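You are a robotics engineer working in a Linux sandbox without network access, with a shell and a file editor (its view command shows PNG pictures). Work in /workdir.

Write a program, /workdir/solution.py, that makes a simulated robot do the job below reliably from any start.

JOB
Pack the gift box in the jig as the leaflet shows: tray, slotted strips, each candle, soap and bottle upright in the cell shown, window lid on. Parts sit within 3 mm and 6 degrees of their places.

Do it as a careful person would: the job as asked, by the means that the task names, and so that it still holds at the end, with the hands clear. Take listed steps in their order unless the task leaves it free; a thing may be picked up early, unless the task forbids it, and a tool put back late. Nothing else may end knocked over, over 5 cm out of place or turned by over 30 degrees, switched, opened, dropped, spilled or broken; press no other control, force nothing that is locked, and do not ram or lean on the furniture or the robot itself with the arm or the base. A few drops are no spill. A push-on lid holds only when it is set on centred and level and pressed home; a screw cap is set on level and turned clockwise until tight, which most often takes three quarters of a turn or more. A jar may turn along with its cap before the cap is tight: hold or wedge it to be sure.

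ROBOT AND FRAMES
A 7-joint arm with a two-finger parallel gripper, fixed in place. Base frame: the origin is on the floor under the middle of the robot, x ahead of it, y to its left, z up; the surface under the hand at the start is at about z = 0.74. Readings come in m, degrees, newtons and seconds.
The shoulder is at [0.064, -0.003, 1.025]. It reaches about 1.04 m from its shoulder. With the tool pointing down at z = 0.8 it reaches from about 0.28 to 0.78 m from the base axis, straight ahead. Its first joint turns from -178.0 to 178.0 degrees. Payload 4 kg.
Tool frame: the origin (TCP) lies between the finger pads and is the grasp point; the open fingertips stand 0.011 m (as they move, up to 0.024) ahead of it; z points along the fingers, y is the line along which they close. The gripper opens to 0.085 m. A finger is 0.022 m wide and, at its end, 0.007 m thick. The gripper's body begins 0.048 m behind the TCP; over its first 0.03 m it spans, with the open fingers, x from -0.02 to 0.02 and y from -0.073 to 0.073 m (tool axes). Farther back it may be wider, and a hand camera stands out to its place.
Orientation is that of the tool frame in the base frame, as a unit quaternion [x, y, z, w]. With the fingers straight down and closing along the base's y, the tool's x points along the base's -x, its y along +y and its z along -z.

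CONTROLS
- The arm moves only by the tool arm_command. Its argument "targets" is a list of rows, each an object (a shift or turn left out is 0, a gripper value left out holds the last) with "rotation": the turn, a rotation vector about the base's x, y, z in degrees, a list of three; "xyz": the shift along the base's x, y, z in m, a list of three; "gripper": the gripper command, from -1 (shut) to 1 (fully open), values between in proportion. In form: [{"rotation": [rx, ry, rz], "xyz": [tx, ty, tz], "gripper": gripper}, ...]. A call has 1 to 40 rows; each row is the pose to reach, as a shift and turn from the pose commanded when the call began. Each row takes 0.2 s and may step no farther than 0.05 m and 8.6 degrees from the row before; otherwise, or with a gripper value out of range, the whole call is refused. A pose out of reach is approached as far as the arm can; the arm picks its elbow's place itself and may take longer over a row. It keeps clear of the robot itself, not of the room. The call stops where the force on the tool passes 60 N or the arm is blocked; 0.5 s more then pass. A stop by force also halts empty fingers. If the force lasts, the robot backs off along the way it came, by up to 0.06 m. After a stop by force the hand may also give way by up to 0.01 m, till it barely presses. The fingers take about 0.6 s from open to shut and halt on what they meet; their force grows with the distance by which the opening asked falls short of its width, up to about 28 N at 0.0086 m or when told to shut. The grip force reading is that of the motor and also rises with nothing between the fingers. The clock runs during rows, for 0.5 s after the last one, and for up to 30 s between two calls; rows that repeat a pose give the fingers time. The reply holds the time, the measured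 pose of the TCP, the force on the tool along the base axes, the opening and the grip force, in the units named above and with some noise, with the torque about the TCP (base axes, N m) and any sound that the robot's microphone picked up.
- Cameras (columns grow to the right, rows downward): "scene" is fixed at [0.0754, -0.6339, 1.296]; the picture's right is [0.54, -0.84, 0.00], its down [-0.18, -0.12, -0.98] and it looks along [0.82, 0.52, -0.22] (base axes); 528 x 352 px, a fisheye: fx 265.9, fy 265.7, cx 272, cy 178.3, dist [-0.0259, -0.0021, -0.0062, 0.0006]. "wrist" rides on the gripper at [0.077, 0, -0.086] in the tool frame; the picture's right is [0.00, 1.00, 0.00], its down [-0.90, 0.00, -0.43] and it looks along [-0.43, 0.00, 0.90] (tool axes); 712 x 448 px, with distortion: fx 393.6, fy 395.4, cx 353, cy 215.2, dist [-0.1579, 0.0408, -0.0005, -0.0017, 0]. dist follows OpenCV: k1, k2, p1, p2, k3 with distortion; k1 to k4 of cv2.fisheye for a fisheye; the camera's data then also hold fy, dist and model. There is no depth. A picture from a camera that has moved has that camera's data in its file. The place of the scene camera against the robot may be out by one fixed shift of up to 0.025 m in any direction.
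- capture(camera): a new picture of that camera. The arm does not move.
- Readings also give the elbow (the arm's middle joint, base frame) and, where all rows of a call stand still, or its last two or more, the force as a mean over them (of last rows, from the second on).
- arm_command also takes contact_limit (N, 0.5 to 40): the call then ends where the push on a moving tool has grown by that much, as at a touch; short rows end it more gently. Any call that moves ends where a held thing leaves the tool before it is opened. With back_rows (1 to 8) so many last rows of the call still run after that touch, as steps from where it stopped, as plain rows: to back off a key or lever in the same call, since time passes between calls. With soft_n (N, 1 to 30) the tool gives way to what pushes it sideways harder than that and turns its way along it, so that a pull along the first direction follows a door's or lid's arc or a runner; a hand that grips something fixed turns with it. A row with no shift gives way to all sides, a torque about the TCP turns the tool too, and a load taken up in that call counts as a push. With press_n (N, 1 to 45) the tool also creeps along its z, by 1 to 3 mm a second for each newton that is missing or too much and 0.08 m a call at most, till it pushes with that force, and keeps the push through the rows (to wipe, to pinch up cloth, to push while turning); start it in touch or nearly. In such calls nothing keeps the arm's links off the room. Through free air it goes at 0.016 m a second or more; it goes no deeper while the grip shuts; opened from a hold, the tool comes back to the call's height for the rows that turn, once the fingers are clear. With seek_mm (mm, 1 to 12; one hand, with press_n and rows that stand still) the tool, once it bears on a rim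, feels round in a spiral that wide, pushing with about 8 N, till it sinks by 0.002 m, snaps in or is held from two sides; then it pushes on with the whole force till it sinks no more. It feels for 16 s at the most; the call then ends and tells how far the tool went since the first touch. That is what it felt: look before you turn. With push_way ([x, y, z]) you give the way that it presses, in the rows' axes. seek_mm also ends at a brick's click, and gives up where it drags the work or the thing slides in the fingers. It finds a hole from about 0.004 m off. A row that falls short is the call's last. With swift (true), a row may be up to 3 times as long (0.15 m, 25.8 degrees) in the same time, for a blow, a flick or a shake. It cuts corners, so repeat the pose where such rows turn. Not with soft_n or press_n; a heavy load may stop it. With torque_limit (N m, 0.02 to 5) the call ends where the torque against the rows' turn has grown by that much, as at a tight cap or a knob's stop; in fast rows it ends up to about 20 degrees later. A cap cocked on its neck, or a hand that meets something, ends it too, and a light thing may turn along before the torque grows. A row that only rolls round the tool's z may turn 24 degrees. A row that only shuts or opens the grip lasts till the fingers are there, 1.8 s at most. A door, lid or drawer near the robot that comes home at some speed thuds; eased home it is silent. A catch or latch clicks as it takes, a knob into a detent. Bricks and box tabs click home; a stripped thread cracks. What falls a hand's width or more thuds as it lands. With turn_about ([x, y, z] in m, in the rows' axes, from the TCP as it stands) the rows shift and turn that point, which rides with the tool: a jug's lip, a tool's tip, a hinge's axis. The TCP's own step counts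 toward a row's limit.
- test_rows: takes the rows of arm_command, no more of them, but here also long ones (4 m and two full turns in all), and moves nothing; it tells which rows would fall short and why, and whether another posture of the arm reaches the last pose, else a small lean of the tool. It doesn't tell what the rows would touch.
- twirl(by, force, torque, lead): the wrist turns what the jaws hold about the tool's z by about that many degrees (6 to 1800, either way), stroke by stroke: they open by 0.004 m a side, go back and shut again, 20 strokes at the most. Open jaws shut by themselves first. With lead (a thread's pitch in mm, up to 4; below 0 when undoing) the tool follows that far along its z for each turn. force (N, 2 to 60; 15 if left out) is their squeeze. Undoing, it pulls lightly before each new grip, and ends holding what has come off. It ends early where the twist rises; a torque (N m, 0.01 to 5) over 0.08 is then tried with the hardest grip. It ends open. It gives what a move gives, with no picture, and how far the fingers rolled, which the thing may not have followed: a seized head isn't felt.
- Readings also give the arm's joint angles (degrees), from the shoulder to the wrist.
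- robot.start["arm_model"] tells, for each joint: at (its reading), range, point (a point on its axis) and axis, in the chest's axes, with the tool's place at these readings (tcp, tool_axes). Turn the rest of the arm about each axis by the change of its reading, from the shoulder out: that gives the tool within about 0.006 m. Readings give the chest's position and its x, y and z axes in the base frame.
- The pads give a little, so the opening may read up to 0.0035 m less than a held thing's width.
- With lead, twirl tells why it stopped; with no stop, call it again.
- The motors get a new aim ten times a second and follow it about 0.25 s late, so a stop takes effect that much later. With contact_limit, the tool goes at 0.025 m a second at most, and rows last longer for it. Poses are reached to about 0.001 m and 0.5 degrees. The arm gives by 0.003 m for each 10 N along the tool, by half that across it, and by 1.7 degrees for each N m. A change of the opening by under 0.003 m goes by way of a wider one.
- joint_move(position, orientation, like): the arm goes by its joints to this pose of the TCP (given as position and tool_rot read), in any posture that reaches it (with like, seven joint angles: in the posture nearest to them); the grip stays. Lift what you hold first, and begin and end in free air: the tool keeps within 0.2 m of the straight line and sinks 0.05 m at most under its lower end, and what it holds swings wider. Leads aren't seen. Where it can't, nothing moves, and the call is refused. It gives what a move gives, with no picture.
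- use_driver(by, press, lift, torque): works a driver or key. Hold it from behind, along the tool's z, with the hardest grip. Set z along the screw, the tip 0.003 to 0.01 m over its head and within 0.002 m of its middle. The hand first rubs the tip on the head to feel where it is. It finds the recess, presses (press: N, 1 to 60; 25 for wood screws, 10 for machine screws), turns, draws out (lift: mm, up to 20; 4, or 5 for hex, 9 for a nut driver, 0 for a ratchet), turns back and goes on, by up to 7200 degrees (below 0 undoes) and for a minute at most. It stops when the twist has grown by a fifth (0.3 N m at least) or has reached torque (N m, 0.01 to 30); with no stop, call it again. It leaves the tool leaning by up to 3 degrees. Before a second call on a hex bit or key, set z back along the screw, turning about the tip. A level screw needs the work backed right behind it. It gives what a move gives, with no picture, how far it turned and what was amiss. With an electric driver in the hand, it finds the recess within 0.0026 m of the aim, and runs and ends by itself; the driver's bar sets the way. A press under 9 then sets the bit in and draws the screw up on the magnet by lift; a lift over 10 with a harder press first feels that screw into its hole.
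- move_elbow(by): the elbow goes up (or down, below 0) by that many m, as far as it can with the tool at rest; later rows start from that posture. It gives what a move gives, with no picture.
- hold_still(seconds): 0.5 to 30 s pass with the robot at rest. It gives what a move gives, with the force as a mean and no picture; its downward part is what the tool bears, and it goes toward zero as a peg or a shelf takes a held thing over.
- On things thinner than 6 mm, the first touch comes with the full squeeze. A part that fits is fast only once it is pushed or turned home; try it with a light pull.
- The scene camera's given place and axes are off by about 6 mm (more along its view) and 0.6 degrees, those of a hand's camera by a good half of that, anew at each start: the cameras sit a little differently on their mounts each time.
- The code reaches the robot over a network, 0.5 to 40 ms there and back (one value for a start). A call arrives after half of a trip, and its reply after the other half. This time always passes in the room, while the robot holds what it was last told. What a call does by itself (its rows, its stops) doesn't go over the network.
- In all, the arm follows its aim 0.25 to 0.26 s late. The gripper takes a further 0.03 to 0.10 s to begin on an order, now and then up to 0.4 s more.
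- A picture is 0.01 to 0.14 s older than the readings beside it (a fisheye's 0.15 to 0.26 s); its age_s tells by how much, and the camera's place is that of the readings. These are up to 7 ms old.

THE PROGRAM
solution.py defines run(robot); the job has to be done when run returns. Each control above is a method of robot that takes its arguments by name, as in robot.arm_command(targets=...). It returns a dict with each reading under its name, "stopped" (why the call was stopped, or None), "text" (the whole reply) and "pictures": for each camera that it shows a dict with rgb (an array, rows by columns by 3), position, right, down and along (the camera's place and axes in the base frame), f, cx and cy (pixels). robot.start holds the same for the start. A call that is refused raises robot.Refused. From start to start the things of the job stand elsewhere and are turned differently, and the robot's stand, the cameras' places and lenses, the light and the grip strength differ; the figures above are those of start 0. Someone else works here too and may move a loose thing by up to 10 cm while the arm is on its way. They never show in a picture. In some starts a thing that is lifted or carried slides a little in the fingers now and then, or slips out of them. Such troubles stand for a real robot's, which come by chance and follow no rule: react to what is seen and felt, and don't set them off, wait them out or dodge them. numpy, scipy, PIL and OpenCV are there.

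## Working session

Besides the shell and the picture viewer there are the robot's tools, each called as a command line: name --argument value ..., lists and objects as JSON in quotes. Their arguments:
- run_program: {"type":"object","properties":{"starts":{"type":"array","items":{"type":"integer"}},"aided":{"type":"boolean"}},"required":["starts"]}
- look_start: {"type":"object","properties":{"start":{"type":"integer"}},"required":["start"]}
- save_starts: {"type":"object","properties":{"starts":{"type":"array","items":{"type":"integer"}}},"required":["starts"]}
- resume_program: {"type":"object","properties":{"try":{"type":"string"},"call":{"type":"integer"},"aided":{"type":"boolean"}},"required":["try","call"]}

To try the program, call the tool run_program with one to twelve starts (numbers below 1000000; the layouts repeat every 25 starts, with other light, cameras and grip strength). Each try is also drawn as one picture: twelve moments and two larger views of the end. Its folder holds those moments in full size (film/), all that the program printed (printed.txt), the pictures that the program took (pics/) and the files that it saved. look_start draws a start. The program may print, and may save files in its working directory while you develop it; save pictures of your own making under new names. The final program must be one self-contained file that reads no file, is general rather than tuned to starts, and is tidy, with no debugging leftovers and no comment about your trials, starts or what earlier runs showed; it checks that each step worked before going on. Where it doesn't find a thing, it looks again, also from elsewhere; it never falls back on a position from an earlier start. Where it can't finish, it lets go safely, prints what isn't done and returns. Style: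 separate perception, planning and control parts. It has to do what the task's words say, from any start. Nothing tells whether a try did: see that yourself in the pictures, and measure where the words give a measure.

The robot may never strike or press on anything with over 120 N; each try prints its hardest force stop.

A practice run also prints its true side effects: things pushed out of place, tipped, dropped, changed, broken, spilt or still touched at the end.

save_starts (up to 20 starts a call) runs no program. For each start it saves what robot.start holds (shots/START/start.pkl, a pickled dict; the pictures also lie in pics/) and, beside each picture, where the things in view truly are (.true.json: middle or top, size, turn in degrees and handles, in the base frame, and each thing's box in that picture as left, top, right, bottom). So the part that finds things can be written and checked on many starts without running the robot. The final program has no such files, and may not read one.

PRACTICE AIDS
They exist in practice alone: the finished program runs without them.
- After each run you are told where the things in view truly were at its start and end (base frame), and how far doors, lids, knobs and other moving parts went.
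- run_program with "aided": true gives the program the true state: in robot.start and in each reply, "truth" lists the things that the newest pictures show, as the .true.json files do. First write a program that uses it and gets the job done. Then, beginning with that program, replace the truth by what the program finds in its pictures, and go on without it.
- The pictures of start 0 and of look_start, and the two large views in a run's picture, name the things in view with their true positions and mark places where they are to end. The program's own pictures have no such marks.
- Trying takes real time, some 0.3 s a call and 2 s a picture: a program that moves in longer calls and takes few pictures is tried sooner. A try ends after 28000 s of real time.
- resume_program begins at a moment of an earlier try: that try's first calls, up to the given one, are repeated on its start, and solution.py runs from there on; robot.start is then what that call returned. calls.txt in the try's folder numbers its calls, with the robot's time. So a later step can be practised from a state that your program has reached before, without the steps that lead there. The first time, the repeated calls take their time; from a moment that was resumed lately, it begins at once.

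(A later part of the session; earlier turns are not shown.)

run_program --starts '[100,101,102,103,104,106,107,108]'

```text
start 100: the program ran to its end; ended at 703 s after 446 calls; force stops 0; side effects: none; picture: runs/047_start100/film.png
truly, at the start (base frame, m): kraft tray middle [0.694, -0.23, 0.766], turned -82.0 degrees; long strip middle [0.505, 0.478, 0.762], turned -92.0 degrees; long strip middle [0.538, 0.477, 0.762], turned -92.0 degrees; short strip middle [0.407, 0.482, 0.762], turned -92.0 degrees; short strip middle [0.44, 0.481, 0.762], turned -92.0 degrees; short strip middle [0.472, 0.48, 0.762], turned -92.0 degrees; green candle middle [0.552, -0.036, 0.77], turned 55.0 degrees; oil bottle middle [0.39, -0.304, 0.776], turned -119.0 degrees; pink soap middle [0.499, -0.154, 0.773], turned 57.0 degrees; green candle middle [0.518, -0.381, 0.766], turned -50.0 degrees; oil bottle middle [0.454, -0.22, 0.776], turned -3.0 degrees; pink soap middle [0.398, 0.216, 0.767], turned 58.0 degrees; green candle middle [0.361, -0.231, 0.769], turned -121.0 degrees; oil bottle middle [0.403, -0.378, 0.77], turned 72.0 degrees; pink soap middle [0.738, -0.001, 0.759], turned 179.0 degrees; green candle middle [0.408, -0.152, 0.772], turned -90.0 degrees
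truly, at the end (base frame, m): kraft tray middle [0.58, 0.137, 0.774], turned -90.0 degrees; long strip middle [0.554, 0.136, 0.776], turned -90.0 degrees; long strip middle [0.607, 0.136, 0.776], turned -90.0 degrees; short strip middle [0.58, 0.083, 0.776], turned -180.0 degrees; short strip middle [0.58, 0.136, 0.776], turned 180.0 degrees; short strip middle [0.58, 0.189, 0.776], turned 180.0 degrees; green candle middle [0.58, 0.109, 0.784], turned 116.0 degrees; oil bottle middle [0.581, 0.217, 0.788], turned -58.0 degrees; pink soap middle [0.634, 0.214, 0.785], turned 100.0 degrees; green candle middle [0.633, 0.163, 0.784], turned 40.0 degrees; oil bottle middle [0.527, 0.163, 0.788], turned 41.0 degrees; pink soap middle [0.581, 0.162, 0.785], turned 42.0 degrees; green candle middle [0.528, 0.056, 0.784], turned -77.0 degrees; oil bottle middle [0.581, 0.056, 0.788], turned 132.0 degrees; pink soap middle [0.526, 0.109, 0.785], turned 13.0 degrees; green candle middle [0.526, 0.215, 0.784], turned -45.0 degrees
The gift box is packed.

start 101: the program ran to its end; ended at 616 s after 434 calls; force stops 0; side effects: none; picture: runs/047_start101/film.png
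truly, at the start (base frame, m): kraft tray middle [0.678, -0.136, 0.766], turned -90.0 degrees; long strip middle [0.5, 0.484, 0.762], turned -88.0 degrees; long strip middle [0.533, 0.485, 0.762], turned -88.0 degrees; short strip middle [0.401, 0.481, 0.762], turned -88.0 degrees; short strip middle [0.434, 0.482, 0.762], turned -88.0 degrees; short strip middle [0.467, 0.483, 0.762], turned -88.0 degrees; green candle middle [0.429, 0.179, 0.766], turned 19.0 degrees; oil bottle middle [0.555, -0.155, 0.776], turned 165.0 degrees; pink soap middle [0.545, -0.224, 0.773], turned -89.0 degrees; green candle middle [0.484, -0.162, 0.772], turned 107.0 degrees; oil bottle middle [0.421, -0.319, 0.77], turned -131.0 degrees; pink soap middle [0.425, 0.098, 0.767], turned 98.0 degrees; green candle middle [0.373, -0.169, 0.769], turned -96.0 degrees; oil bottle middle [0.615, -0.293, 0.773], turned -20.0 degrees; pink soap middle [0.347, 0.138, 0.767], turned -63.0 degrees; green candle middle [0.494, -0.33, 0.766], turned 88.0 degrees
truly, at the end (base frame, m): kraft tray middle [0.581, 0.189, 0.774], turned -90.0 degrees; long strip middle [0.555, 0.19, 0.776], turned -90.0 degrees; long strip middle [0.608, 0.19, 0.776], turned -90.0 degrees; short strip middle [0.581, 0.137, 0.776], turned 180.0 degrees; short strip middle [0.581, 0.19, 0.776], turned 180.0 degrees; short strip middle [0.581, 0.243, 0.776], turned 180.0 degrees; green candle middle [0.527, 0.27, 0.784], turned 18.0 degrees; oil bottle middle [0.58, 0.269, 0.788], turned -150.0 degrees; pink soap middle [0.581, 0.216, 0.785], turned -45.0 degrees; green candle middle [0.581, 0.165, 0.784], turned -164.0 degrees; oil bottle middle [0.633, 0.165, 0.788], turned -71.0 degrees; pink soap middle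 [0.633, 0.111, 0.785], turned 98.0 degrees; green candle middle [0.527, 0.11, 0.784], turned -6.0 degrees; oil bottle middle [0.529, 0.217, 0.788], turned 40.0 degrees; pink soap middle [0.635, 0.27, 0.785], turned -63.0 degrees; green candle middle [0.634, 0.217, 0.784], turned 178.0 degrees
The gift box is packed.

start 102: the program ran to its end; ended at 798 s after 495 calls; force stops 0; side effects: none; picture: runs/047_start102/film.png
truly, at the start (base frame, m): kraft tray middle [0.768, -0.137, 0.766], turned -90.0 degrees; long strip middle [0.603, 0.524, 0.762], turned -93.0 degrees; long strip middle [0.636, 0.523, 0.762], turned -93.0 degrees; short strip middle [0.504, 0.529, 0.762], turned -93.0 degrees; short strip middle [0.537, 0.528, 0.762], turned -93.0 degrees; short strip middle [0.57, 0.526, 0.762], turned -93.0 degrees; green candle middle [0.566, -0.154, 0.772], turned 89.0 degrees; oil bottle middle [0.57, -0.102, 0.776], turned -90.0 degrees; pink soap middle [0.493, 0.074, 0.767], turned 123.0 degrees; green candle middle [0.488, -0.273, 0.772], turned -90.0 degrees; oil bottle middle [0.513, 0.168, 0.77], turned -19.0 degrees; pink soap middle [0.748, -0.324, 0.767], turned 64.0 degrees; green candle middle [0.533, -0.334, 0.766], turned 85.0 degrees; oil bottle middle [0.608, -0.327, 0.77], turned -155.0 degrees; pink soap middle [0.504, 0.013, 0.771], turned -56.0 degrees; green candle middle [0.502, -0.166, 0.772], turned -117.0 degrees
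truly, at the end (base frame, m): kraft tray middle [0.681, 0.188, 0.774], turned -90.0 degrees; long strip middle [0.655, 0.189, 0.776], turned -90.0 degrees; long strip middle [0.708, 0.189, 0.776], turned -90.0 degrees; short strip middle [0.682, 0.136, 0.776], turned 180.0 degrees; short strip middle [0.682, 0.242, 0.776], turned 180.0 degrees; green candle middle [0.627, 0.109, 0.784], turned 133.0 degrees; oil bottle middle [0.681, 0.109, 0.788], turned -75.0 degrees; pink soap middle [0.734, 0.108, 0.785], turned 123.0 degrees; green candle middle [0.628, 0.269, 0.784], turned -31.0 degrees; oil bottle middle [0.682, 0.268, 0.788], turned -19.0 degrees; pink soap middle [0.627, 0.163, 0.785], turned 94.0 degrees; green candle middle [0.681, 0.164, 0.784], turned -125.0 degrees; oil bottle middle [0.735, 0.162, 0.788], turned -109.0 degrees; pink soap middle [0.681, 0.215, 0.785], turned -13.0 degrees; green candle middle [0.734, 0.214, 0.784], turned -117.0 degrees; oil bottle middle [0.628, 0.216, 0.788], turned -115.0 degrees
The gift box is packed.

start 103: the program ran to its end; ended at 525 s after 333 calls; force stops 0; side effects: none; picture: runs/047_start103/film.png
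truly, at the start (base frame, m): kraft tray middle [0.66, 0.276, 0.766], turned -26.0 degrees; long strip middle [0.033, 0.605, 0.762], turned -47.0 degrees; long strip middle [0.057, 0.628, 0.762], turned -47.0 degrees; short strip middle [-0.04, 0.538, 0.762], turned -47.0 degrees; short strip middle [-0.016, 0.56, 0.762], turned -47.0 degrees; short strip middle [0.009, 0.583, 0.762], turned -47.0 degrees; green candle middle [0.557, -0.049, 0.766], turned -172.0 degrees; oil bottle middle [0.381, 0.059, 0.773], turned -137.0 degrees; pink soap middle [0.39, 0.137, 0.773], turned -38.0 degrees; green candle middle [0.47, -0.02, 0.77], turned 128.0 degrees; oil bottle middle [0.359, 0.241, 0.774], turned 173.0 degrees; pink soap middle [0.476, 0.151, 0.773], turned -125.0 degrees; green candle middle [0.303, 0.138, 0.769], turned 22.0 degrees; oil bottle middle [0.6, 0.021, 0.77], turned -79.0 degrees; pink soap middle [0.157, 0.338, 0.767], turned -17.0 degrees; green candle middle [0.229, 0.282, 0.766], turned 101.0 degrees
truly, at the end (base frame, m): kraft tray middle [0.311, 0.437, 0.774], turned -45.0 degrees; long strip middle [0.292, 0.419, 0.776], turned -45.0 degrees; long strip middle [0.33, 0.457, 0.776], turned -45.0 degrees; short strip middle [0.349, 0.401, 0.776], turned -135.0 degrees; short strip middle [0.311, 0.438, 0.776], turned -135.0 degrees; short strip middle [0.274, 0.475, 0.776], turned -135.0 degrees; green candle middle [0.218, 0.456, 0.784], turned -116.0 degrees; oil bottle middle [0.254, 0.419, 0.788], turned -76.0 degrees; pink soap middle [0.292, 0.532, 0.785], turned 6.0 degrees; green candle middle [0.33, 0.419, 0.784], turned -126.0 degrees; oil bottle middle [0.368, 0.382, 0.788], turned -173.0 degrees; pink soap middle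 [0.405, 0.419, 0.785], turned -95.0 degrees; green candle middle [0.329, 0.345, 0.784], turned 68.0 degrees; oil bottle middle [0.367, 0.456, 0.788], turned -19.0 degrees; pink soap middle [0.292, 0.38, 0.785], turned -31.0 degrees; green candle middle [0.33, 0.494, 0.784], turned 132.0 degrees
The gift box is packed.

start 104: the program ran to its end; ended at 573 s after 383 calls; force stops 0; side effects: none; picture: runs/047_start104/film.png
truly, at the start (base frame, m): kraft tray middle [0.708, 0.371, 0.766], turned -132.0 degrees; long strip middle [0.078, 0.639, 0.762], turned -41.0 degrees; long strip middle [0.1, 0.664, 0.762], turned -41.0 degrees; short strip middle [0.013, 0.565, 0.762], turned -41.0 degrees; short strip middle [0.035, 0.59, 0.762], turned -41.0 degrees; short strip middle [0.056, 0.615, 0.762], turned -41.0 degrees; green candle middle [0.349, 0.233, 0.769], turned 177.0 degrees; oil bottle middle [0.299, 0.288, 0.77], turned -165.0 degrees; pink soap middle [0.646, 0.016, 0.767], turned -123.0 degrees; green candle middle [0.395, 0.163, 0.772], turned -20.0 degrees; oil bottle middle [0.2, 0.289, 0.77], turned 113.0 degrees; pink soap middle [0.572, 0.492, 0.767], turned -159.0 degrees; green candle middle [0.431, 0.091, 0.77], turned -132.0 degrees; oil bottle middle [0.703, 0.148, 0.773], turned -149.0 degrees; pink soap middle [0.21, 0.392, 0.767], turned 179.0 degrees; green candle middle [0.603, -0.028, 0.766], turned -126.0 degrees
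truly, at the end (base frame, m): kraft tray middle [0.347, 0.473, 0.774], turned -45.0 degrees; long strip middle [0.329, 0.454, 0.776], turned -45.0 degrees; long strip middle [0.366, 0.492, 0.776], turned -45.0 degrees; short strip middle [0.386, 0.435, 0.776], turned -135.0 degrees; short strip middle [0.348, 0.473, 0.776], turned -135.0 degrees; short strip middle [0.31, 0.511, 0.776], turned -135.0 degrees; green candle middle [0.367, 0.528, 0.784], turned -170.0 degrees; oil bottle middle [0.291, 0.528, 0.788], turned -150.0 degrees; pink soap middle [0.329, 0.491, 0.785], turned -78.0 degrees; green candle middle [0.368, 0.453, 0.784], turned -35.0 degrees; oil bottle middle [0.405, 0.415, 0.788], turned 101.0 degrees; pink soap middle [0.33, 0.415, 0.785], turned -160.0 degrees; green candle middle [0.367, 0.378, 0.784], turned -131.0 degrees; oil bottle middle [0.404, 0.491, 0.788], turned -105.0 degrees; pink soap middle [0.328, 0.566, 0.785], turned 179.0 degrees; green candle middle [0.254, 0.491, 0.784], turned -52.0 degrees
The gift box is packed.

start 106: the program ran to its end; ended at 797 s after 506 calls; force stops 0; side effects: none; picture: runs/047_start106/film.png
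truly, at the start (base frame, m): kraft tray middle [0.605, 0.27, 0.766], turned -45.0 degrees; long strip middle [0.046, 0.593, 0.762], turned -44.0 degrees; long strip middle [0.069, 0.617, 0.762], turned -44.0 degrees; short strip middle [-0.022, 0.522, 0.762], turned -44.0 degrees; short strip middle [0.0, 0.546, 0.762], turned -44.0 degrees; short strip middle [0.023, 0.569, 0.762], turned -44.0 degrees; green candle middle [0.653, 0.015, 0.766], turned -80.0 degrees; oil bottle middle [0.28, 0.197, 0.77], turned -135.0 degrees; pink soap middle [0.38, 0.137, 0.773], turned -53.0 degrees; green candle middle [0.496, -0.019, 0.772], turned -127.0 degrees; oil bottle middle [0.183, 0.316, 0.77], turned -127.0 degrees; pink soap middle [0.466, 0.346, 0.771], turned 131.0 degrees; green candle middle [0.537, 0.074, 0.772], turned -139.0 degrees; oil bottle middle [0.593, -0.046, 0.77], turned 90.0 degrees; pink soap middle [0.472, 0.508, 0.767], turned 171.0 degrees; green candle middle [0.414, 0.058, 0.772], turned -3.0 degrees
truly, at the end (base frame, m): kraft tray middle [0.309, 0.436, 0.774], turned -45.0 degrees; long strip middle [0.291, 0.417, 0.776], turned -45.0 degrees; long strip middle [0.329, 0.454, 0.776], turned -45.0 degrees; short strip middle [0.348, 0.398, 0.776], turned -135.0 degrees; short strip middle [0.31, 0.436, 0.776], turned -135.0 degrees; short strip middle [0.272, 0.474, 0.776], turned -135.0 degrees; green candle middle [0.329, 0.492, 0.784], turned 9.0 degrees; oil bottle middle [0.366, 0.455, 0.788], turned -119.0 degrees; pink soap middle [0.291, 0.53, 0.785], turned -8.0 degrees; green candle middle [0.328, 0.341, 0.784], turned -112.0 degrees; oil bottle middle [0.364, 0.379, 0.788], turned -134.0 degrees; pink soap middle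 [0.29, 0.378, 0.785], turned 89.0 degrees; green candle middle [0.327, 0.417, 0.784], turned -124.0 degrees; oil bottle middle [0.253, 0.417, 0.788], turned 165.0 degrees; pink soap middle [0.292, 0.455, 0.785], turned 81.0 degrees; green candle middle [0.216, 0.454, 0.784], turned 57.0 degrees
The gift box is packed.

start 107: the program ran to its end; ended at 551 s after 363 calls; force stops 0; side effects: none; picture: runs/047_start107/film.png
truly, at the start (base frame, m): kraft tray middle [0.668, -0.087, 0.766], turned -90.0 degrees; long strip middle [0.502, 0.558, 0.762], turned -90.0 degrees; long strip middle [0.535, 0.558, 0.762], turned -90.0 degrees; short strip middle [0.403, 0.558, 0.762], turned -90.0 degrees; short strip middle [0.436, 0.558, 0.762], turned -90.0 degrees; short strip middle [0.469, 0.558, 0.762], turned -90.0 degrees; green candle middle [0.54, -0.051, 0.772], turned -19.0 degrees; oil bottle middle [0.425, -0.056, 0.776], turned -2.0 degrees; pink soap middle [0.404, 0.015, 0.773], turned 80.0 degrees; green candle middle [0.632, -0.24, 0.769], turned 95.0 degrees; oil bottle middle [0.47, 0.018, 0.776], turned -90.0 degrees; pink soap middle [0.531, 0.034, 0.773], turned -140.0 degrees; green candle middle [0.412, 0.097, 0.766], turned -22.0 degrees; oil bottle middle [0.464, -0.298, 0.77], turned -173.0 degrees; pink soap middle [0.416, 0.276, 0.767], turned 147.0 degrees; green candle middle [0.529, -0.183, 0.772], turned 109.0 degrees
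truly, at the end (base frame, m): kraft tray middle [0.58, 0.237, 0.774], turned -90.0 degrees; long strip middle [0.554, 0.237, 0.776], turned -90.0 degrees; long strip middle [0.607, 0.237, 0.776], turned -90.0 degrees; short strip middle [0.581, 0.184, 0.776], turned -180.0 degrees; short strip middle [0.581, 0.237, 0.776], turned -180.0 degrees; short strip middle [0.581, 0.29, 0.776], turned -180.0 degrees; green candle middle [0.581, 0.212, 0.784], turned 11.0 degrees; oil bottle middle [0.58, 0.158, 0.788], turned 28.0 degrees; pink soap middle [0.528, 0.209, 0.785], turned 64.0 degrees; green candle middle [0.528, 0.157, 0.784], turned -177.0 degrees; oil bottle middle [0.58, 0.316, 0.788], turned -60.0 degrees; pink soap middle [0.634, 0.158, 0.785], turned -125.0 degrees; green candle middle [0.528, 0.317, 0.784], turned -7.0 degrees; oil bottle middle [0.635, 0.211, 0.788], turned -113.0 degrees; pink soap middle [0.581, 0.264, 0.785], turned 133.0 degrees; green candle middle [0.634, 0.263, 0.784], turned -176.0 degrees
5:Assertion failed) dst.cols < SHRT_MAX && dst.rows < SHRT_MAX && src.cols < SHRT_MAX && src.rows < SHRT_MAX in function 'remap'

start 108: the program ran to its end; ended at 684 s after 441 calls; force stops 0; side effects: none; picture: runs/047_start108/film.png
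truly, at the start (base frame, m): kraft tray middle [0.598, 0.348, 0.766], turned -44.0 degrees; long strip middle [0.034, 0.68, 0.762], turned -42.0 degrees; long strip middle [0.056, 0.704, 0.762], turned -42.0 degrees; short strip middle [-0.033, 0.607, 0.762], turned -42.0 degrees; short strip middle [-0.011, 0.631, 0.762], turned -42.0 degrees; short strip middle [0.011, 0.655, 0.762], turned -42.0 degrees; green candle middle [0.307, 0.203, 0.769], turned -176.0 degrees; oil bottle middle [0.362, 0.281, 0.776], turned 145.0 degrees; pink soap middle [0.379, 0.172, 0.773], turned -145.0 degrees; green candle middle [0.518, 0.235, 0.772], turned -117.0 degrees; oil bottle middle [0.161, 0.436, 0.77], turned 15.0 degrees; pink soap middle [0.493, 0.552, 0.767], turned -167.0 degrees; green candle middle [0.597, 0.049, 0.766], turned -35.0 degrees; oil bottle middle [0.685, 0.161, 0.77], turned -145.0 degrees; pink soap middle [0.428, 0.322, 0.773], turned -44.0 degrees; green candle middle [0.624, 0.125, 0.766], turned 125.0 degrees
truly, at the end (base frame, m): kraft tray middle [0.312, 0.508, 0.774], turned -45.0 degrees; long strip middle [0.293, 0.49, 0.776], turned -45.0 degrees; long strip middle [0.33, 0.527, 0.776], turned -45.0 degrees; short strip middle [0.349, 0.471, 0.776], turned -135.0 degrees; short strip middle [0.312, 0.508, 0.776], turned -135.0 degrees; short strip middle [0.274, 0.546, 0.776], turned -135.0 degrees; green candle middle [0.33, 0.416, 0.784], turned -176.0 degrees; oil bottle middle [0.366, 0.452, 0.788], turned 160.0 degrees; pink soap middle [0.406, 0.488, 0.785], turned -116.0 degrees; green candle middle [0.33, 0.564, 0.784], turned -87.0 degrees; oil bottle middle [0.256, 0.49, 0.788], turned 15.0 degrees; pink soap middle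 [0.292, 0.451, 0.785], turned -167.0 degrees; green candle middle [0.33, 0.49, 0.784], turned 26.0 degrees; oil bottle middle [0.369, 0.528, 0.788], turned -100.0 degrees; pink soap middle [0.293, 0.602, 0.785], turned -14.0 degrees; green candle middle [0.218, 0.526, 0.784], turned -175.0 degrees
The gift box is packed.
```

```bash
cd /workdir && ls runs | tail -9 && for s in 100 101 102 103 104 106 107 108; do echo "== $s"; grep "TROUBLE" runs/047_start$s/log.txt | cut -c1-170; done; tail -42 runs/047_start107/log.txt | cut -c1-170
```

```text
046_start5
047_start100
047_start101
047_start102
047_start103
047_start104
047_start106
047_start107
047_start108
== 100
TROUBLE a move ended early (stopped in row 8: the held thing left the tool; the commanded pose is now the measured one) | pack_strip>carry>bring>travel>travel
== 101
== 102
TROUBLE the fingers met something on their way to the tray | pack_tray>fetch>take
TROUBLE the strip's first end did not find its place on the wall | pack_strip>slot_in>meet_wall
TROUBLE a move ended early (stopped in row 8: the held thing left the tool; the commanded pose is now the measured one) | pack_strip>carry>bring>travel>travel
TROUBLE the strip did not go down | pack_strip>slot_in>push_home
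== 103
== 104
== 106
TROUBLE the strip did not go down | pack_strip>slot_in>push_home
TROUBLE the strip's first end did not find its place on the wall | pack_strip>slot_in>meet_wall
TROUBLE a move ended early (stopped in row 9: the held thing left the tool; the commanded pose is now the measured one) | pack_good>carry>bring>travel>travel
TROUBLE the fingers missed the soap | pack_good>fetch>take
TROUBLE a move ended early (stopped in row 10: the held thing left the tool; the commanded pose is now the measured one) | pack_good>carry>bring>travel>travel
== 107
== 108
TROUBLE the strip's first end did not find its place on the wall | pack_strip>slot_in>meet_wall
TROUBLE a move ended early (stopped in row 8: the held thing left the tool; the commanded pose is now the measured one) | pack_strip>carry>bring>travel>travel
#360 t548 pack_lid>fetch>seek>travel>travel n14 e[-1.2 0.2 -0.9] 0.3 p[-212.8 -204.8 278.8] F[0.1 0.2 0.5] M[-0.01 0.04 -0. ] w85.2 
#361 PIC 69 pack_lid>fetch>seek
#362 t551 pack_lid>fetch>seek>travel>travel n14 e[-1.3 -1.1 2. ] 0.1 p[-248.9 -87. 294.7] F[-0.2 -0.2 -0.2] M[0.01 0.01 0.03] w85.2 
#363 PIC 70 pack_lid>fetch>seek
Traceback (most recent call last):
  File "solution.py", line 2592, in run
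    try: _main(robot)
         ~~~~~^^^^^^^
  File "solution.py", line 2502, in run
    packer.recover() if upset else action()
                                   ~~~~~~^^
  File "solution.py", line 2486, in pack_lid
    self.fetch(self.lid, self.tray.pose @ LID_SEAT)
    ~~~~~~~~~~^^^^^^^^^^^^^^^^^^^^^^^^^^^^^^^^^^^^^
  File "solution.py", line 2050, in fetch
    self.seek(part)
    ~~~~~~~~~^^^^^^
  File "solution.py", line 1965, in seek
    pose = find_part(part, pictures, centre, known, self.fixtures()) if len(pictures) > 1 else None
           ~~~~~~~~~^^^^^^^^^^^^^^^^^^^^^^^^^^^^^^^^^^^^^^^^^^^^^^^^
  File "solution.py", line 2548, in f
    n = len(_FITS); r = f0(part, *a, **k)
                        ~~^^^^^^^^^^^^^^^
  File "solution.py", line 1299, in find_part
    return find_tumbled_box(part.kind, pictures, centre, known)
  File "solution.py", line 1148, in find_tumbled_box
    fits = [refine(guess, pictures, 6 * MM) for guess in corner_guesses(blanked, half, HEIGHT[kind])]
                                                         ~~~~~~~~~~~~~~^^^^^^^^^^^^^^^^^^^^^^^^^^^^^
  File "solution.py", line 1135, in corner_guesses
    score = sum(contrast(pictures, start, end) for start, end in zip(corners, corners[1:]))
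  File "solution.py", line 1135, in <genexpr>
    score = sum(contrast(pictures, start, end) for start, end in zip(corners, corners[1:]))
                ~~~~~~~~^^^^^^^^^^^^^^^^^^^^^^
  File "solution.py", line 1005, in contrast
    fall = norm(picture.read(picture.logs, pixels + step) - picture.read(picture.logs, pixels - step))
                ~~~~~~~~~~~~^^^^^^^^^^^^^^^^^^^^^^^^^^^^^
  File "solution.py", line 286, in read
    values = cv2.remap(image, grid, None, cv2.INTER_LINEAR, borderValue=0)
cv2.error: OpenCV(4.12.0) /io/opencv/modules/imgproc/src/imgwarp.cpp:1713: error: (-215:Assertion failed) dst.cols < SHRT_MAX && dst.rows < SHRT_MAX && src.cols < SHRT_MA


CHECKPOINT end 363 real 742
```

```bash
cd /workdir && cat src/26_tumbled.py; grep -n "remap" -B8 -A4 src/10_picture.py
```

```text
# ======================================================================================
# Perception: parts that have fallen, in any pose
# ======================================================================================

SEARCH_RADIUS = 0.17
WIRE_FRAME = {
    "tray": [box(TRAY_HALF, 0, TRAY_STEP), box(RIM_OUTER, TRAY_STEP, TRAY_HEIGHT), box(RIM_INNER, TRAY_FLOOR, TRAY_HEIGHT)],
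    "lid": [box(LID_HALF, 0, LID_HEIGHT), box(LID_HALF - LID_FRAME, LID_HEIGHT, LID_HEIGHT)],
    "jig": [box(JIG_HALF, -JIG_THICKNESS, 0), box(BLOCK_OUTER, 0, BLOCK_HEIGHT)],
    **{kind: [box((length / 2, STRIP_THICKNESS / 2), 0, STRIP_HEIGHT)] for kind, length in STRIP_LENGTH.items()},
}


def unexplained(picture, known):
    """A picture in which the straight edges of known things are blanked out."""
    blanked = copy(picture)
    blanked.free = picture.free.copy()
    for part in known:
        for corners in WIRE_FRAME.get(part.kind, []):
            for axis, corner in product(range(3), product(*corners.T)):
                points = np.tile(corner, (9, 1))
                points[:, axis] = np.linspace(*corners[:, axis], 9)
                pixels = np.clip(picture.project(place(part.pose, points)), -3000, 3000)
                cv2.polylines(blanked.free, [np.round(pixels).astype(np.int32)], False, 0, 4)
    return blanked


def straight_edges(picture):
    """For each straight edge beside something brown, the rays to its two ends."""
    detector = cv2.createLineSegmentDetector()
    images = np.clip((picture.logs.mean(axis=2) - 2.4) * 80, 0, 255), picture.colour("brown") * 255
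    found = [detector.detect(image.astype(np.uint8))[0] for image in images]
    ends = np.concatenate([np.zeros((0, 2, 2))] + [lines.reshape(-1, 2, 2) for lines in found if lines is not None])
    ends = ends[norm(ends[:, 1] - ends[:, 0]) > 24]
    if not len(ends):
        return np.zeros((0, 2, 3))
    beside = ends.mean(axis=1)[:, None] + (unit(ends[:, 1] - ends[:, 0])[:, ::-1] * (1, -1))[:, None] * [[-2], [2]]
    shown = picture.shows(ends[:, :1] + (ends[:, 1:] - ends[:, :1]) * np.linspace(0, 1, 9)[:, None]).mean(axis=1)
    ends = ends[(picture.read(picture.colour("brown"), beside).max(axis=1) > 0.5) & (shown > 0.3)]
    return picture.rays(ends).reshape(-1, 2, 3) if len(ends) else np.zeros((0, 2, 3))


def contrast(pictures, starts, ends):
    """From 0 to 1, how clearly lines in space show as edges in the pictures."""
    points = starts[:, None] + (ends - starts)[:, None] * np.linspace(0.05, 0.95, 8)[:, None]
    total = 0
    for picture in pictures:
        pixels = picture.project(points)
        step = 1.5 * (unit(pixels[:, -1] - pixels[:, 0])[:, ::-1] * (1, -1))[:, None]
        fall = norm(picture.read(picture.logs, pixels + step) - picture.read(picture.logs, pixels - step))
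        total = total + np.where(picture.shows(pixels), np.minimum(fall / 0.25, 1), 0.3).mean(axis=1)
    return total / len(pictures)


def stereo_lines(pictures):
    """The two ends of each straight edge that pairs up between pictures."""
    lines = []
    for (first, rays), (second, others) in permutations([(picture, straight_edges(picture)) for picture in pictures], 2):
        planes = unit(np.cross(others[:, 0], others[:, 1]))
        slant = np.einsum("aek,bk->abe", rays, planes)
        depth = (planes @ (second.eye - first.eye))[:, None] / np.where(np.abs(slant) < 0.05, np.nan, slant)
        ends = first.eye + depth[..., None] * rays[:, None]
        middle = unit(ends.mean(axis=2) - second.eye)
        overlap = np.sum(middle * unit(others.sum(axis=1)), axis=2) > np.sum(others[:, 0] * others[:, 1], axis=1)
        lines.append(ends[overlap & np.all(np.abs(ends[..., 2] - TABLE_HEIGHT - 0.07) < 0.072, axis=2)])
    lines = np.concatenate(lines)
    return lines[contrast(pictures, lines[:, 0], lines[:, 1]) > 0.45] if len(lines) else lines


def loose_strip_outline(kind):
    half = np.array([STRIP_LENGTH[kind], STRIP_THICKNESS]) / 2
    places, low, high = SLOTS[kind]

    def outline(eye):
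        edges, face = silhouette([box(half, 0, STRIP_HEIGHT)], eye, "any", 5 * MM), np.sign(eye[1]) * half[1]
        if abs(eye[1]) > 0.25 * norm(eye):
            for x, side in product(places, (-1, 1)):
                edge = x + side * SLOT_WIDTH / 2
                edges.append(line((edge, face, low), (edge, face, high), -side * X, "bright", 3 * MM))
        return edges
    return outline


def depth_in(obstacles, points):
    """How deep each point lies in the obstacles; below 0 if it is clear of them."""
    return -np.min([distances(solid, points) for solid in obstacles], axis=0)


def strip_guesses(pictures, centre, obstacles):
    """Poses in which both long edges of a strip would lie on edges in the pictures."""
    lines = stereo_lines(pictures)
    lines = lines[(depth_in(obstacles, lines.mean(axis=1)) < 0.5 * MM) & (norm(lines.mean(axis=1) - centre) < SEARCH_RADIUS)]
    if not len(lines):
        return []
    along = unit(lines[:, 1] - lines[:, 0])
    side = unit(np.cross(along, Z))
    rolls = np.radians(np.arange(0, 360, 5))[:, None]
    ups = np.cos(rolls) * side[:, None] + np.sin(rolls) * np.cross(along, side)[:, None]
    opposite = lines[:, None] + STRIP_HEIGHT * ups[:, :, None]
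    score = np.array([contrast(pictures, *opposite[:, k].swapaxes(0, 1)) for k in range(len(rolls))]).T
    face = lines.mean(axis=1)[:, None, None] + STRIP_HEIGHT * ups[:, :, None] * [[0.15], [0.5], [0.85]]
    score += contrast(pictures, lines[:, 0], lines[:, 1])[:, None] + 0.5 * evidence(pictures, "brown", face.reshape(len(lines), -1, 3), strict=False).reshape(face.shape[:3]).mean(axis=2)
    score[depth_in(obstacles, face).max(axis=2) > 0.5 * MM] = 0
    guesses = []
    for index, roll in zip(*np.unravel_index(np.argsort(-score, axis=None)[:4000], score.shape)):
        pose = pointing(lines[index].mean(axis=0), ups[index, roll], along[index])
        rails = place(pose, [0 * Z, STRIP_HEIGHT * Z, 0.03 * X + STRIP_HEIGHT * Z / 2])
        if len(guesses) < 60 and not any(np.all(np.abs(local(other, rails) - STRIP_HEIGHT * Z / 2) < (0.09, 3.5 * MM, 0.021)) for other in guesses):
            guesses.append(pose)
    return guesses


def slot_contrast(strip, pictures):
    """How clearly a strip's face is broken where its slots would be."""
    places, low, high = SLOTS[strip.kind]
    points = np.array([[(x + side, 0, z) for side in np.arange(-4, 5) * MM] for x in places for z in np.linspace(low, high, 9)[2:-2]])
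    contrasts = [0.1]
    for picture in pictures:
        eye, pixels = local(strip.pose, picture.eye), picture.project(place(strip.pose, points))
        if abs(eye[1]) > 0.2 * norm(eye):
            values = picture.read(picture.logs, pixels)
            ridge = np.minimum(norm(values - values[:, :1]), norm(values - values[:, -1:])).max(axis=1)
            contrasts.extend(np.minimum(ridge, 0.5)[picture.shows(pixels).all(axis=1)])
    return np.mean(contrasts)


def merit(fit):
    return fit.count * (2 - 1 / max(fit.support, 0.1))


def squared_up(strip):
    """A strip that is seen nearly on edge or nearly flat is so, since nothing holds it askew."""
    on_edge = pointing(strip.top, np.cross(strip.pose[:3, 0], np.cross(Z, strip.pose[:3, 0])), strip.pose[:3, 0])
    roll = bearing(on_edge[:3, [2, 1]].T @ strip.pose[:3, 2])
    if abs(roll) < 12:
        return swung(strip.pose, strip.top, strip.pose[:3, 0] * roll)
    return swung(strip.pose, strip.middle, strip.pose[:3, 0] * wrap(roll - 90, 180)) if abs(abs(roll) - 90) < 5 else strip.pose


def find_strip(kind, pictures, centre, known, fixtures):
    """The pose of a strip that lies in any way near a centre, and is not one of the known parts, or None."""
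    obstacles = fixtures + [solid for part in known if part.kind in BODY for solid in solids(part)]
    whole, pictures = pictures, [unexplained(picture, known) for picture in pictures]
    outline, body = loose_strip_outline(kind), part_skin(kind) * (1, 0, 1)
    slides = np.arange(-0.09, 0.091, 0.0025)
    guesses = [pose @ flip for pose in strip_guesses(pictures, centre, obstacles) for flip in (frame(), upturn(kind))]
    ranked = [rank for pose in guesses if tilt(pose) < 140
              for rank in rank_edges([pose], np.outer(slides, pose[:3, 0]), outline, pictures, 1.5 * MM)]
    fits = []
    for _, pose in sorted(ranked, key=lambda rank: -rank[0])[:30]:
        fit = fit_edges(pose, outline, pictures, 3 * MM, slack(6, 3, 3, 6, 2, 2))
        points = place(fit.pose, body)
        depth = depth_in(obstacles, points)
        twin = any(np.mean(depth_in(solids(part), points) > -4 * MM) > 0.7 for part in known if part.kind in STRIP_LENGTH)
        if fit.support > 0.55 and fit.count > 40 and np.median(depth) < 2 * MM and depth.max() > -6 * MM and not twin:
            fits.append(fit)
    if not fits:
        return None
    best = max(fits, key=merit).pose
    both = [Part(kind, best @ flip) for flip in (frame(), upturn(kind))]
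    pose = squared_up(max(both, key=lambda strip: slot_contrast(strip, whole) * (0.4 if tilt(strip.pose) > 135 else 1)))
    sunk = np.quantile(depth_in(obstacles, place(pose, part_skin(kind))), 0.9)
    return raised(pose, np.clip(sunk, 0, 4 * MM)) if tilt(pose) > 45 else pose


def corner_guesses(pictures, half, height):
    """Poses in which a corner of a box's top would lie on two edges in the pictures, the likeliest first."""
    lines = stereo_lines(pictures)
    lines = lines[norm(lines[:, 1] - lines[:, 0]) > 0.04]
    middles, ways = lines.mean(axis=1), unit(lines[:, 1] - lines[:, 0])
    first, second = np.nonzero(np.abs(ways @ ways.T) < 0.1)
    gap, up = middles[second] - middles[first], np.cross(ways[first], ways[second])
    x, y = (ways[index] * np.sum(sense * gap * ways[index], axis=1, keepdims=True) for index, sense in ((first, -1), (second, 1)))
    centres = middles[first] - x + unit(x) * half[0] + unit(y) * half[1]
    keep = (np.abs(np.sum(gap * up, axis=1)) < 6 * MM) & (np.abs(up[:, 2]) > 0.5) & (norm(x) < 2 * half[0]) & (norm(y) < 2 * half[1])
    centres, x, y, up = centres[keep], unit(x[keep]), unit(y[keep]), (up * np.sign(up[:, 2:]))[keep]
    if not len(centres):
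        return []
    corners = [centres + a * half[0] * x + b * half[1] * y for a, b in ((1, 1), (1, -1), (-1, -1), (-1, 1), (1, 1))]
    score = sum(contrast(pictures, start, end) for start, end in zip(corners, corners[1:]))
    guesses = []
    for index in np.argsort(-score):
        pose = pointing(centres[index] - unit(up[index]) * height, up[index], x[index])
        if len(guesses) < 12 and all(apart(pose, other)[0] > 6 * MM for other in guesses):
            guesses.append(pose)
    return guesses


def find_tumbled_box(kind, pictures, centre, known):
    """The pose of the tray or the lid, which may rest askew on other things, or None."""
    find, refine, half = (find_tray, refine_tray, RIM_OUTER) if kind == "tray" else (find_lid, refine_lid, LID_HALF)
    blanked = [unexplained(picture, known) for picture in pictures]
    fits = [refine(guess, pictures, 6 * MM) for guess in corner_guesses(blanked, half, HEIGHT[kind])]
    fit = best_fit([fit for fit in fits + [find(pictures, centre, SEARCH_RADIUS)] if fit], support=0.45, count=120)
    return None if fit is None else fit.pose


def directions(count):
    """Unit vectors spread evenly over the sphere, from up to down."""
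    height = 1 - (2 * np.arange(count) + 1) / count
    angle = np.arange(count) * np.pi * (3 - np.sqrt(5))
    return np.column_stack([np.sqrt(1 - height ** 2) * np.cos(angle), np.sqrt(1 - height ** 2) * np.sin(angle), height])


def colour_blobs(kind, pictures, centre, known):
    """Points near a centre where all pictures show a good's colour that no known good accounts for."""
    grid = np.stack([ground_grid(centre, SEARCH_RADIUS, TABLE_HEIGHT + z, 5 * MM) for z in np.arange(0.015, 0.11, 5 * MM)])
    stack = []
    for picture in pictures:
        match = picture.colour(GOOD_COLOUR[kind]) * picture.free
        for other in known:
            if other.kind == kind:
                pixels = np.clip(picture.project(place(other.pose, part_skin(kind))), -3000, 3000)
                cv2.fillConvexPoly(match, cv2.convexHull(pixels.astype(np.int32)), 0)
        match, pixels = cv2.GaussianBlur(match, (0, 0), 0.011 * picture.focal[0] / norm(centre - picture.eye)), picture.project(grid)
        stack.append(np.where(picture.shows(pixels), picture.read(match, pixels), np.nan))
    seen = np.isfinite(stack).sum(axis=0)
    score = np.nanprod(stack, axis=0) ** (1 / np.maximum(seen, 1)) * (seen > 1) * (seen / len(pictures)) ** 0.5
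    for _ in range(3):
        at = np.unravel_index(score.argmax(), score.shape)
        if score[at] < (0.1 if kind == "bottle" else 0.2):
            return
        yield grid[at]
        score[norm(grid - grid[at]) < 0.03] = 0


def find_tumbled_good(kind, pictures, centre, known):
    """The pose of a good that rests in any way near a centre, and is not one of the known parts, or None."""
    outline, ticks = good_outline(kind), np.arange(-12, 13, 4) * MM
    mark = BOTTLE_SHOULDER if kind == "bottle" else GOOD_HEIGHT[kind] / 2
    axes = [Z, *directions(160)[:140 if kind == "bottle" else 84]]
    fits = []
    for spot in colour_blobs(kind, pictures, centre, known):
        covers = [part for part in known if part.kind in BODY and norm(part.middle - spot) < 0.15]
        poses = [pointing(spot - mark * axis, axis) for axis in axes]
        for guess in scan_edges(poses, np.array(list(product(ticks, repeat=3))), outline, pictures, 3 * MM)[:6]:
            rough = fit_edges(guess, outline, pictures, 5 * MM, slack(5, 5, 5, 10, 10, 0.01))
            fit = refine_good(kind, rough.pose, pictures, covers=covers)
            if tilt(fit.pose) < 14:
                erect = frame(place(fit.pose, 0.04 * Z) - 0.04 * Z)
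                erect = refine_good(kind, erect, pictures, slack(5, 5, 4, 0.1, 0.1, 0.01), covers)
                fits.append(erect._replace(count=1.12 * erect.count))
            fits.append(fit)
    fits = [fit for fit in fits if all(norm(Part(kind, fit.pose).middle - part.middle) > 0.028 for part in known if part.kind in GOOD_HEIGHT)]
    fit = best_fit(fits, support=0.45, count=35)
    return None if fit is None else with_top_up(Part(kind, fit.pose), pictures).pose


87-        """For each pixel, from 0 to 1, how well it matches a named colour."""
88-        if name not in self._colours:
89-            self._colours[name] = colour_match(self.chroma, name)
90-        return self._colours[name]
91-
92-    def read(self, image, pixels):
93-        """Values of an image of this picture's size between its pixels."""
94-        grid = np.clip(pixels, -9, 9999).astype(np.float32).reshape(-1, pixels.shape[-2], 2)
95:        values = cv2.remap(image, grid, None, cv2.INTER_LINEAR, borderValue=0)
96-        return values.reshape(pixels.shape[:-1] + image.shape[2:])
97-
98-    def shows(self, pixels):
99-        return self.read(self.free, pixels) > 0.99
```

```bash
cd /workdir && f(){ sed 's/pack_strip>//; s/slot_in>//; s/ e\[[^]]*\]//' | cut -c1-150; }; for s in 102 106 108; do echo "== $s"; grep -B17 "did not find its place" runs/047_start$s/log.txt | grep "refit\|press\|feel" | f; grep -A32 "did not find its place" runs/047_start$s/log.txt | grep "refit\|meet_wall>press" | f; done
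```

```text
== 102
    refit_held long [-1.2 26.1 78.2] yaw 0.07 lean [0.08 -0.3 ] moved [-0.3 0.2 0. ] [0. 0. -0.] 0.98/64 0.98/64 0.98/64
    refit_rim tray [0.6 1. -0. ] yaw -0.09 lean [0.02 -0. ] moved [1.1 0.4 -0. ] [0. -0. -0.] 0.93/123 0.93/123
#77 t131 feel n2 0.2 p[39.5 26.6 86.2] F[-0.5 1.2 -0.1] M[0.01 -0.02 -0.01] w2.9 
#79 t138 meet_wall>press n24 0.3 p[46.2 31. 86. ] F[-2.1 -0.1 -0.2] M[-0.02 -0.04 -0.02] w2.9 
#81 t142 meet_wall>press n14 0.5 p[46.9 27.3 86. ] F[-1.6 0.1 0.9] M[0.02 -0.13 -0.06] w2.9 
#83 t146 meet_wall>press n14 0.2 p[46.7 25.4 86.9] F[-0.8 -0.1 0.2] M[-0.01 -0.06 0. ] w2.9 
#85 t150 meet_wall>press n14 0.0 p[46.6 28.8 86.2] F[-2.6 -0.4 1.5] M[-0.02 -0.07 0.01] w2.9 
#87 t155 meet_wall>press n14 0.1 p[46.8 23.2 86.2] F[-2.2 0.1 -0. ] M[0.03 -0.02 0.02] w2.9 
#89 t159 meet_wall>press n14 0.1 p[45.3 31.7 86. ] F[-1.3 -0.5 0.8] M[0.01 -0.09 -0.02] w2.9 
    refit_held long [1.4 25.5 75.2] yaw -0.14 lean [-0.26 -1.17] moved [0.1 0.1 -0. ] [0. 0. -0.] 0.98/64 0.98/64 0.98/64
    refit_rim tray [-1.8 1. -0. ] yaw -0.12 lean [0.01 -0.01] moved [-2.4 -0. 0. ] [-0. -0. -0.] 0.89/127 0.93/129
#107 t192 meet_wall>press n24 0.3 p[47. 31.3 86.4] F[-1.9 0.1 1.2] M[-0.02 -0.04 0.04] w2.7 
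#109 t196 meet_wall>press n14 0.2 p[50.2 27.4 86.2] F[-1.4 0.3 -0.3] M[-0. -0.01 0. ] w2.7 
    refit long [-335.2 -75.2 -10.4] yaw -2.64 lean [1.18 -0.03] moved [0.8 -0.2 0.1] [-0.5 0.1 0. ] 0.76/80
== 106
    refit_rim tray [-1.8 -3.1 -0.2] yaw -0.23 lean [0.04 0.04] moved [-1.5 0.4 -0.1] [-0. -0.1 0.2] 0.96/129 0.96/129
#113 t178 feel n3 0.3 p[-38. -30.7 76.3] F[-0.2 -0.4 -0.1] M[-0.03 -0. 0.02] w3.1 
#115 t184 meet_wall>press n24 0.2 p[-44.6 -33.9 77.1] F[-3.1 -0.4 0.3] M[0.01 -0.01 0.02] w2.8 
#117 t189 meet_wall>press n14 0.0 p[-44.5 -29.9 77.5] F[-0.8 0.3 0.6] M[-0.03 -0.07 0.01] w3.4 
#119 t193 meet_wall>press n14 0.1 p[-44.7 -27.2 77.7] F[-1.7 -0.4 0.4] M[0.03 -0.09 -0.04] w3.4 
#121 t197 meet_wall>press n14 0.0 p[-44.5 -31.3 77.7] F[-1.3 0.7 0.2] M[0.02 -0.08 -0.02] w3.4 
#123 t201 meet_wall>press n14 0.1 p[-44.9 -24.8 78.3] F[-1.3 -0.7 -0.3] M[-0.02 -0.06 -0.03] w3.4 
#125 t206 meet_wall>press n14 0.1 p[-45. -35. 77.8] F[-2.2 1.1 0.3] M[-0.02 -0.08 0.02] w2.8 
    refit_held long [-2.5 -31.9 78.8] yaw 179.70 lean [0.29 0.47] moved [0.5 -0. 0. ] [0. 0. 0.] 0.58/33 0.60/34 0.62/33
    refit_rim tray [-3.2 -3. -0.2] yaw -0.45 lean [0.03 0.02] moved [-1.4 0.1 0. ] [-0. -0. -0.2] 0.90/121 0.93/124
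#143 t236 meet_wall>press n24 0.3 p[-45.6 -32.6 79.1] F[-2.2 0.5 0.3] M[-0.06 -0.07 0.01] w2.5 
#145 t241 meet_wall>press n14 0.2 p[-48.8 -29.6 79.4] F[-2.1 1.2 0. ] M[-0.11 -0.1 0.04] w2.5 
    refit short [-299. -106.9 -10.6] yaw -178.83 lean [0.04 0.06] moved [1.2 -0. 0.1] [0.1 0.1 -0.1] 0.85/80
== 108
    refit_rim tray [1.7 0.3 -0. ] yaw -0.02 lean [-0.03 0.01] moved [0.3 -0.5 -0. ] [-0. 0. 0.2] 0.94/124 0.94/124
#77 t117 feel n3 0.3 p[37.9 -25.5 75.9] F[0.6 -0.6 0.1] M[0.02 -0.01 -0.01] w2.9 
#79 t123 meet_wall>press n24 0.2 p[42.1 -20.8 76.2] F[-2. -0.1 1.2] M[-0.01 -0.05 0. ] w2.9 
#81 t128 meet_wall>press n14 0.2 p[42.6 -25.7 76.6] F[-2.2 -1.5 0.3] M[-0. -0.08 -0.03] w2.9 
#83 t132 meet_wall>press n14 0.0 p[42.5 -27.8 76.5] F[-1.6 -0.1 -0. ] M[0.05 -0.06 0.01] w2.9 
#85 t136 meet_wall>press n14 0.2 p[42.2 -24.2 76.7] F[-1.4 -0.1 0.9] M[-0. -0.03 -0.03] w2.9 
#87 t140 meet_wall>press n14 0.0 p[42.2 -29.7 76.3] F[-1.2 -0.1 -0.2] M[-0.03 0. 0.02] w2.9 
#89 t145 meet_wall>press n14 0.0 p[42. -22.4 76.9] F[-2. -1. -0.2] M[-0. -0.03 -0.01] w2.9 
    refit_held long [2.8 -27.3 79.4] yaw 0.14 lean [-0.24 0.03] moved [-0.1 -0. -0. ] [0. 0. 0.] 0.98/49 0.96/48 0.87/46
    refit_rim tray [1. -0.3 0. ] yaw 0.09 lean [-0.03 -0.04] moved [-0.6 -0.6 0. ] [0. -0. 0.1] 0.94/124 0.97/127
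#104 t173 meet_wall>press n24 0.1 p[41.6 -22.3 76. ] F[-1.7 -0.1 -0. ] M[-0.03 -0.07 -0.04] w2.9 
#106 t178 meet_wall>press n14 0.1 p[41.9 -27.6 75.8] F[-1.7 0.2 0.3] M[0.01 -0.06 -0.01] w2.9 
#108 t182 meet_wall>press n14 0.0 p[45. -27.6 75.5] F[-2.1 -0.4 0.8] M[-0.01 -0.06 -0.01] w2.9 
    refit short [-317.4 -103.6 -9.8] yaw -177.19 lean [0.65 -0.07] moved [0.4 -1.6 0.1] [0.4 0. 0.1] 0.70/66
```

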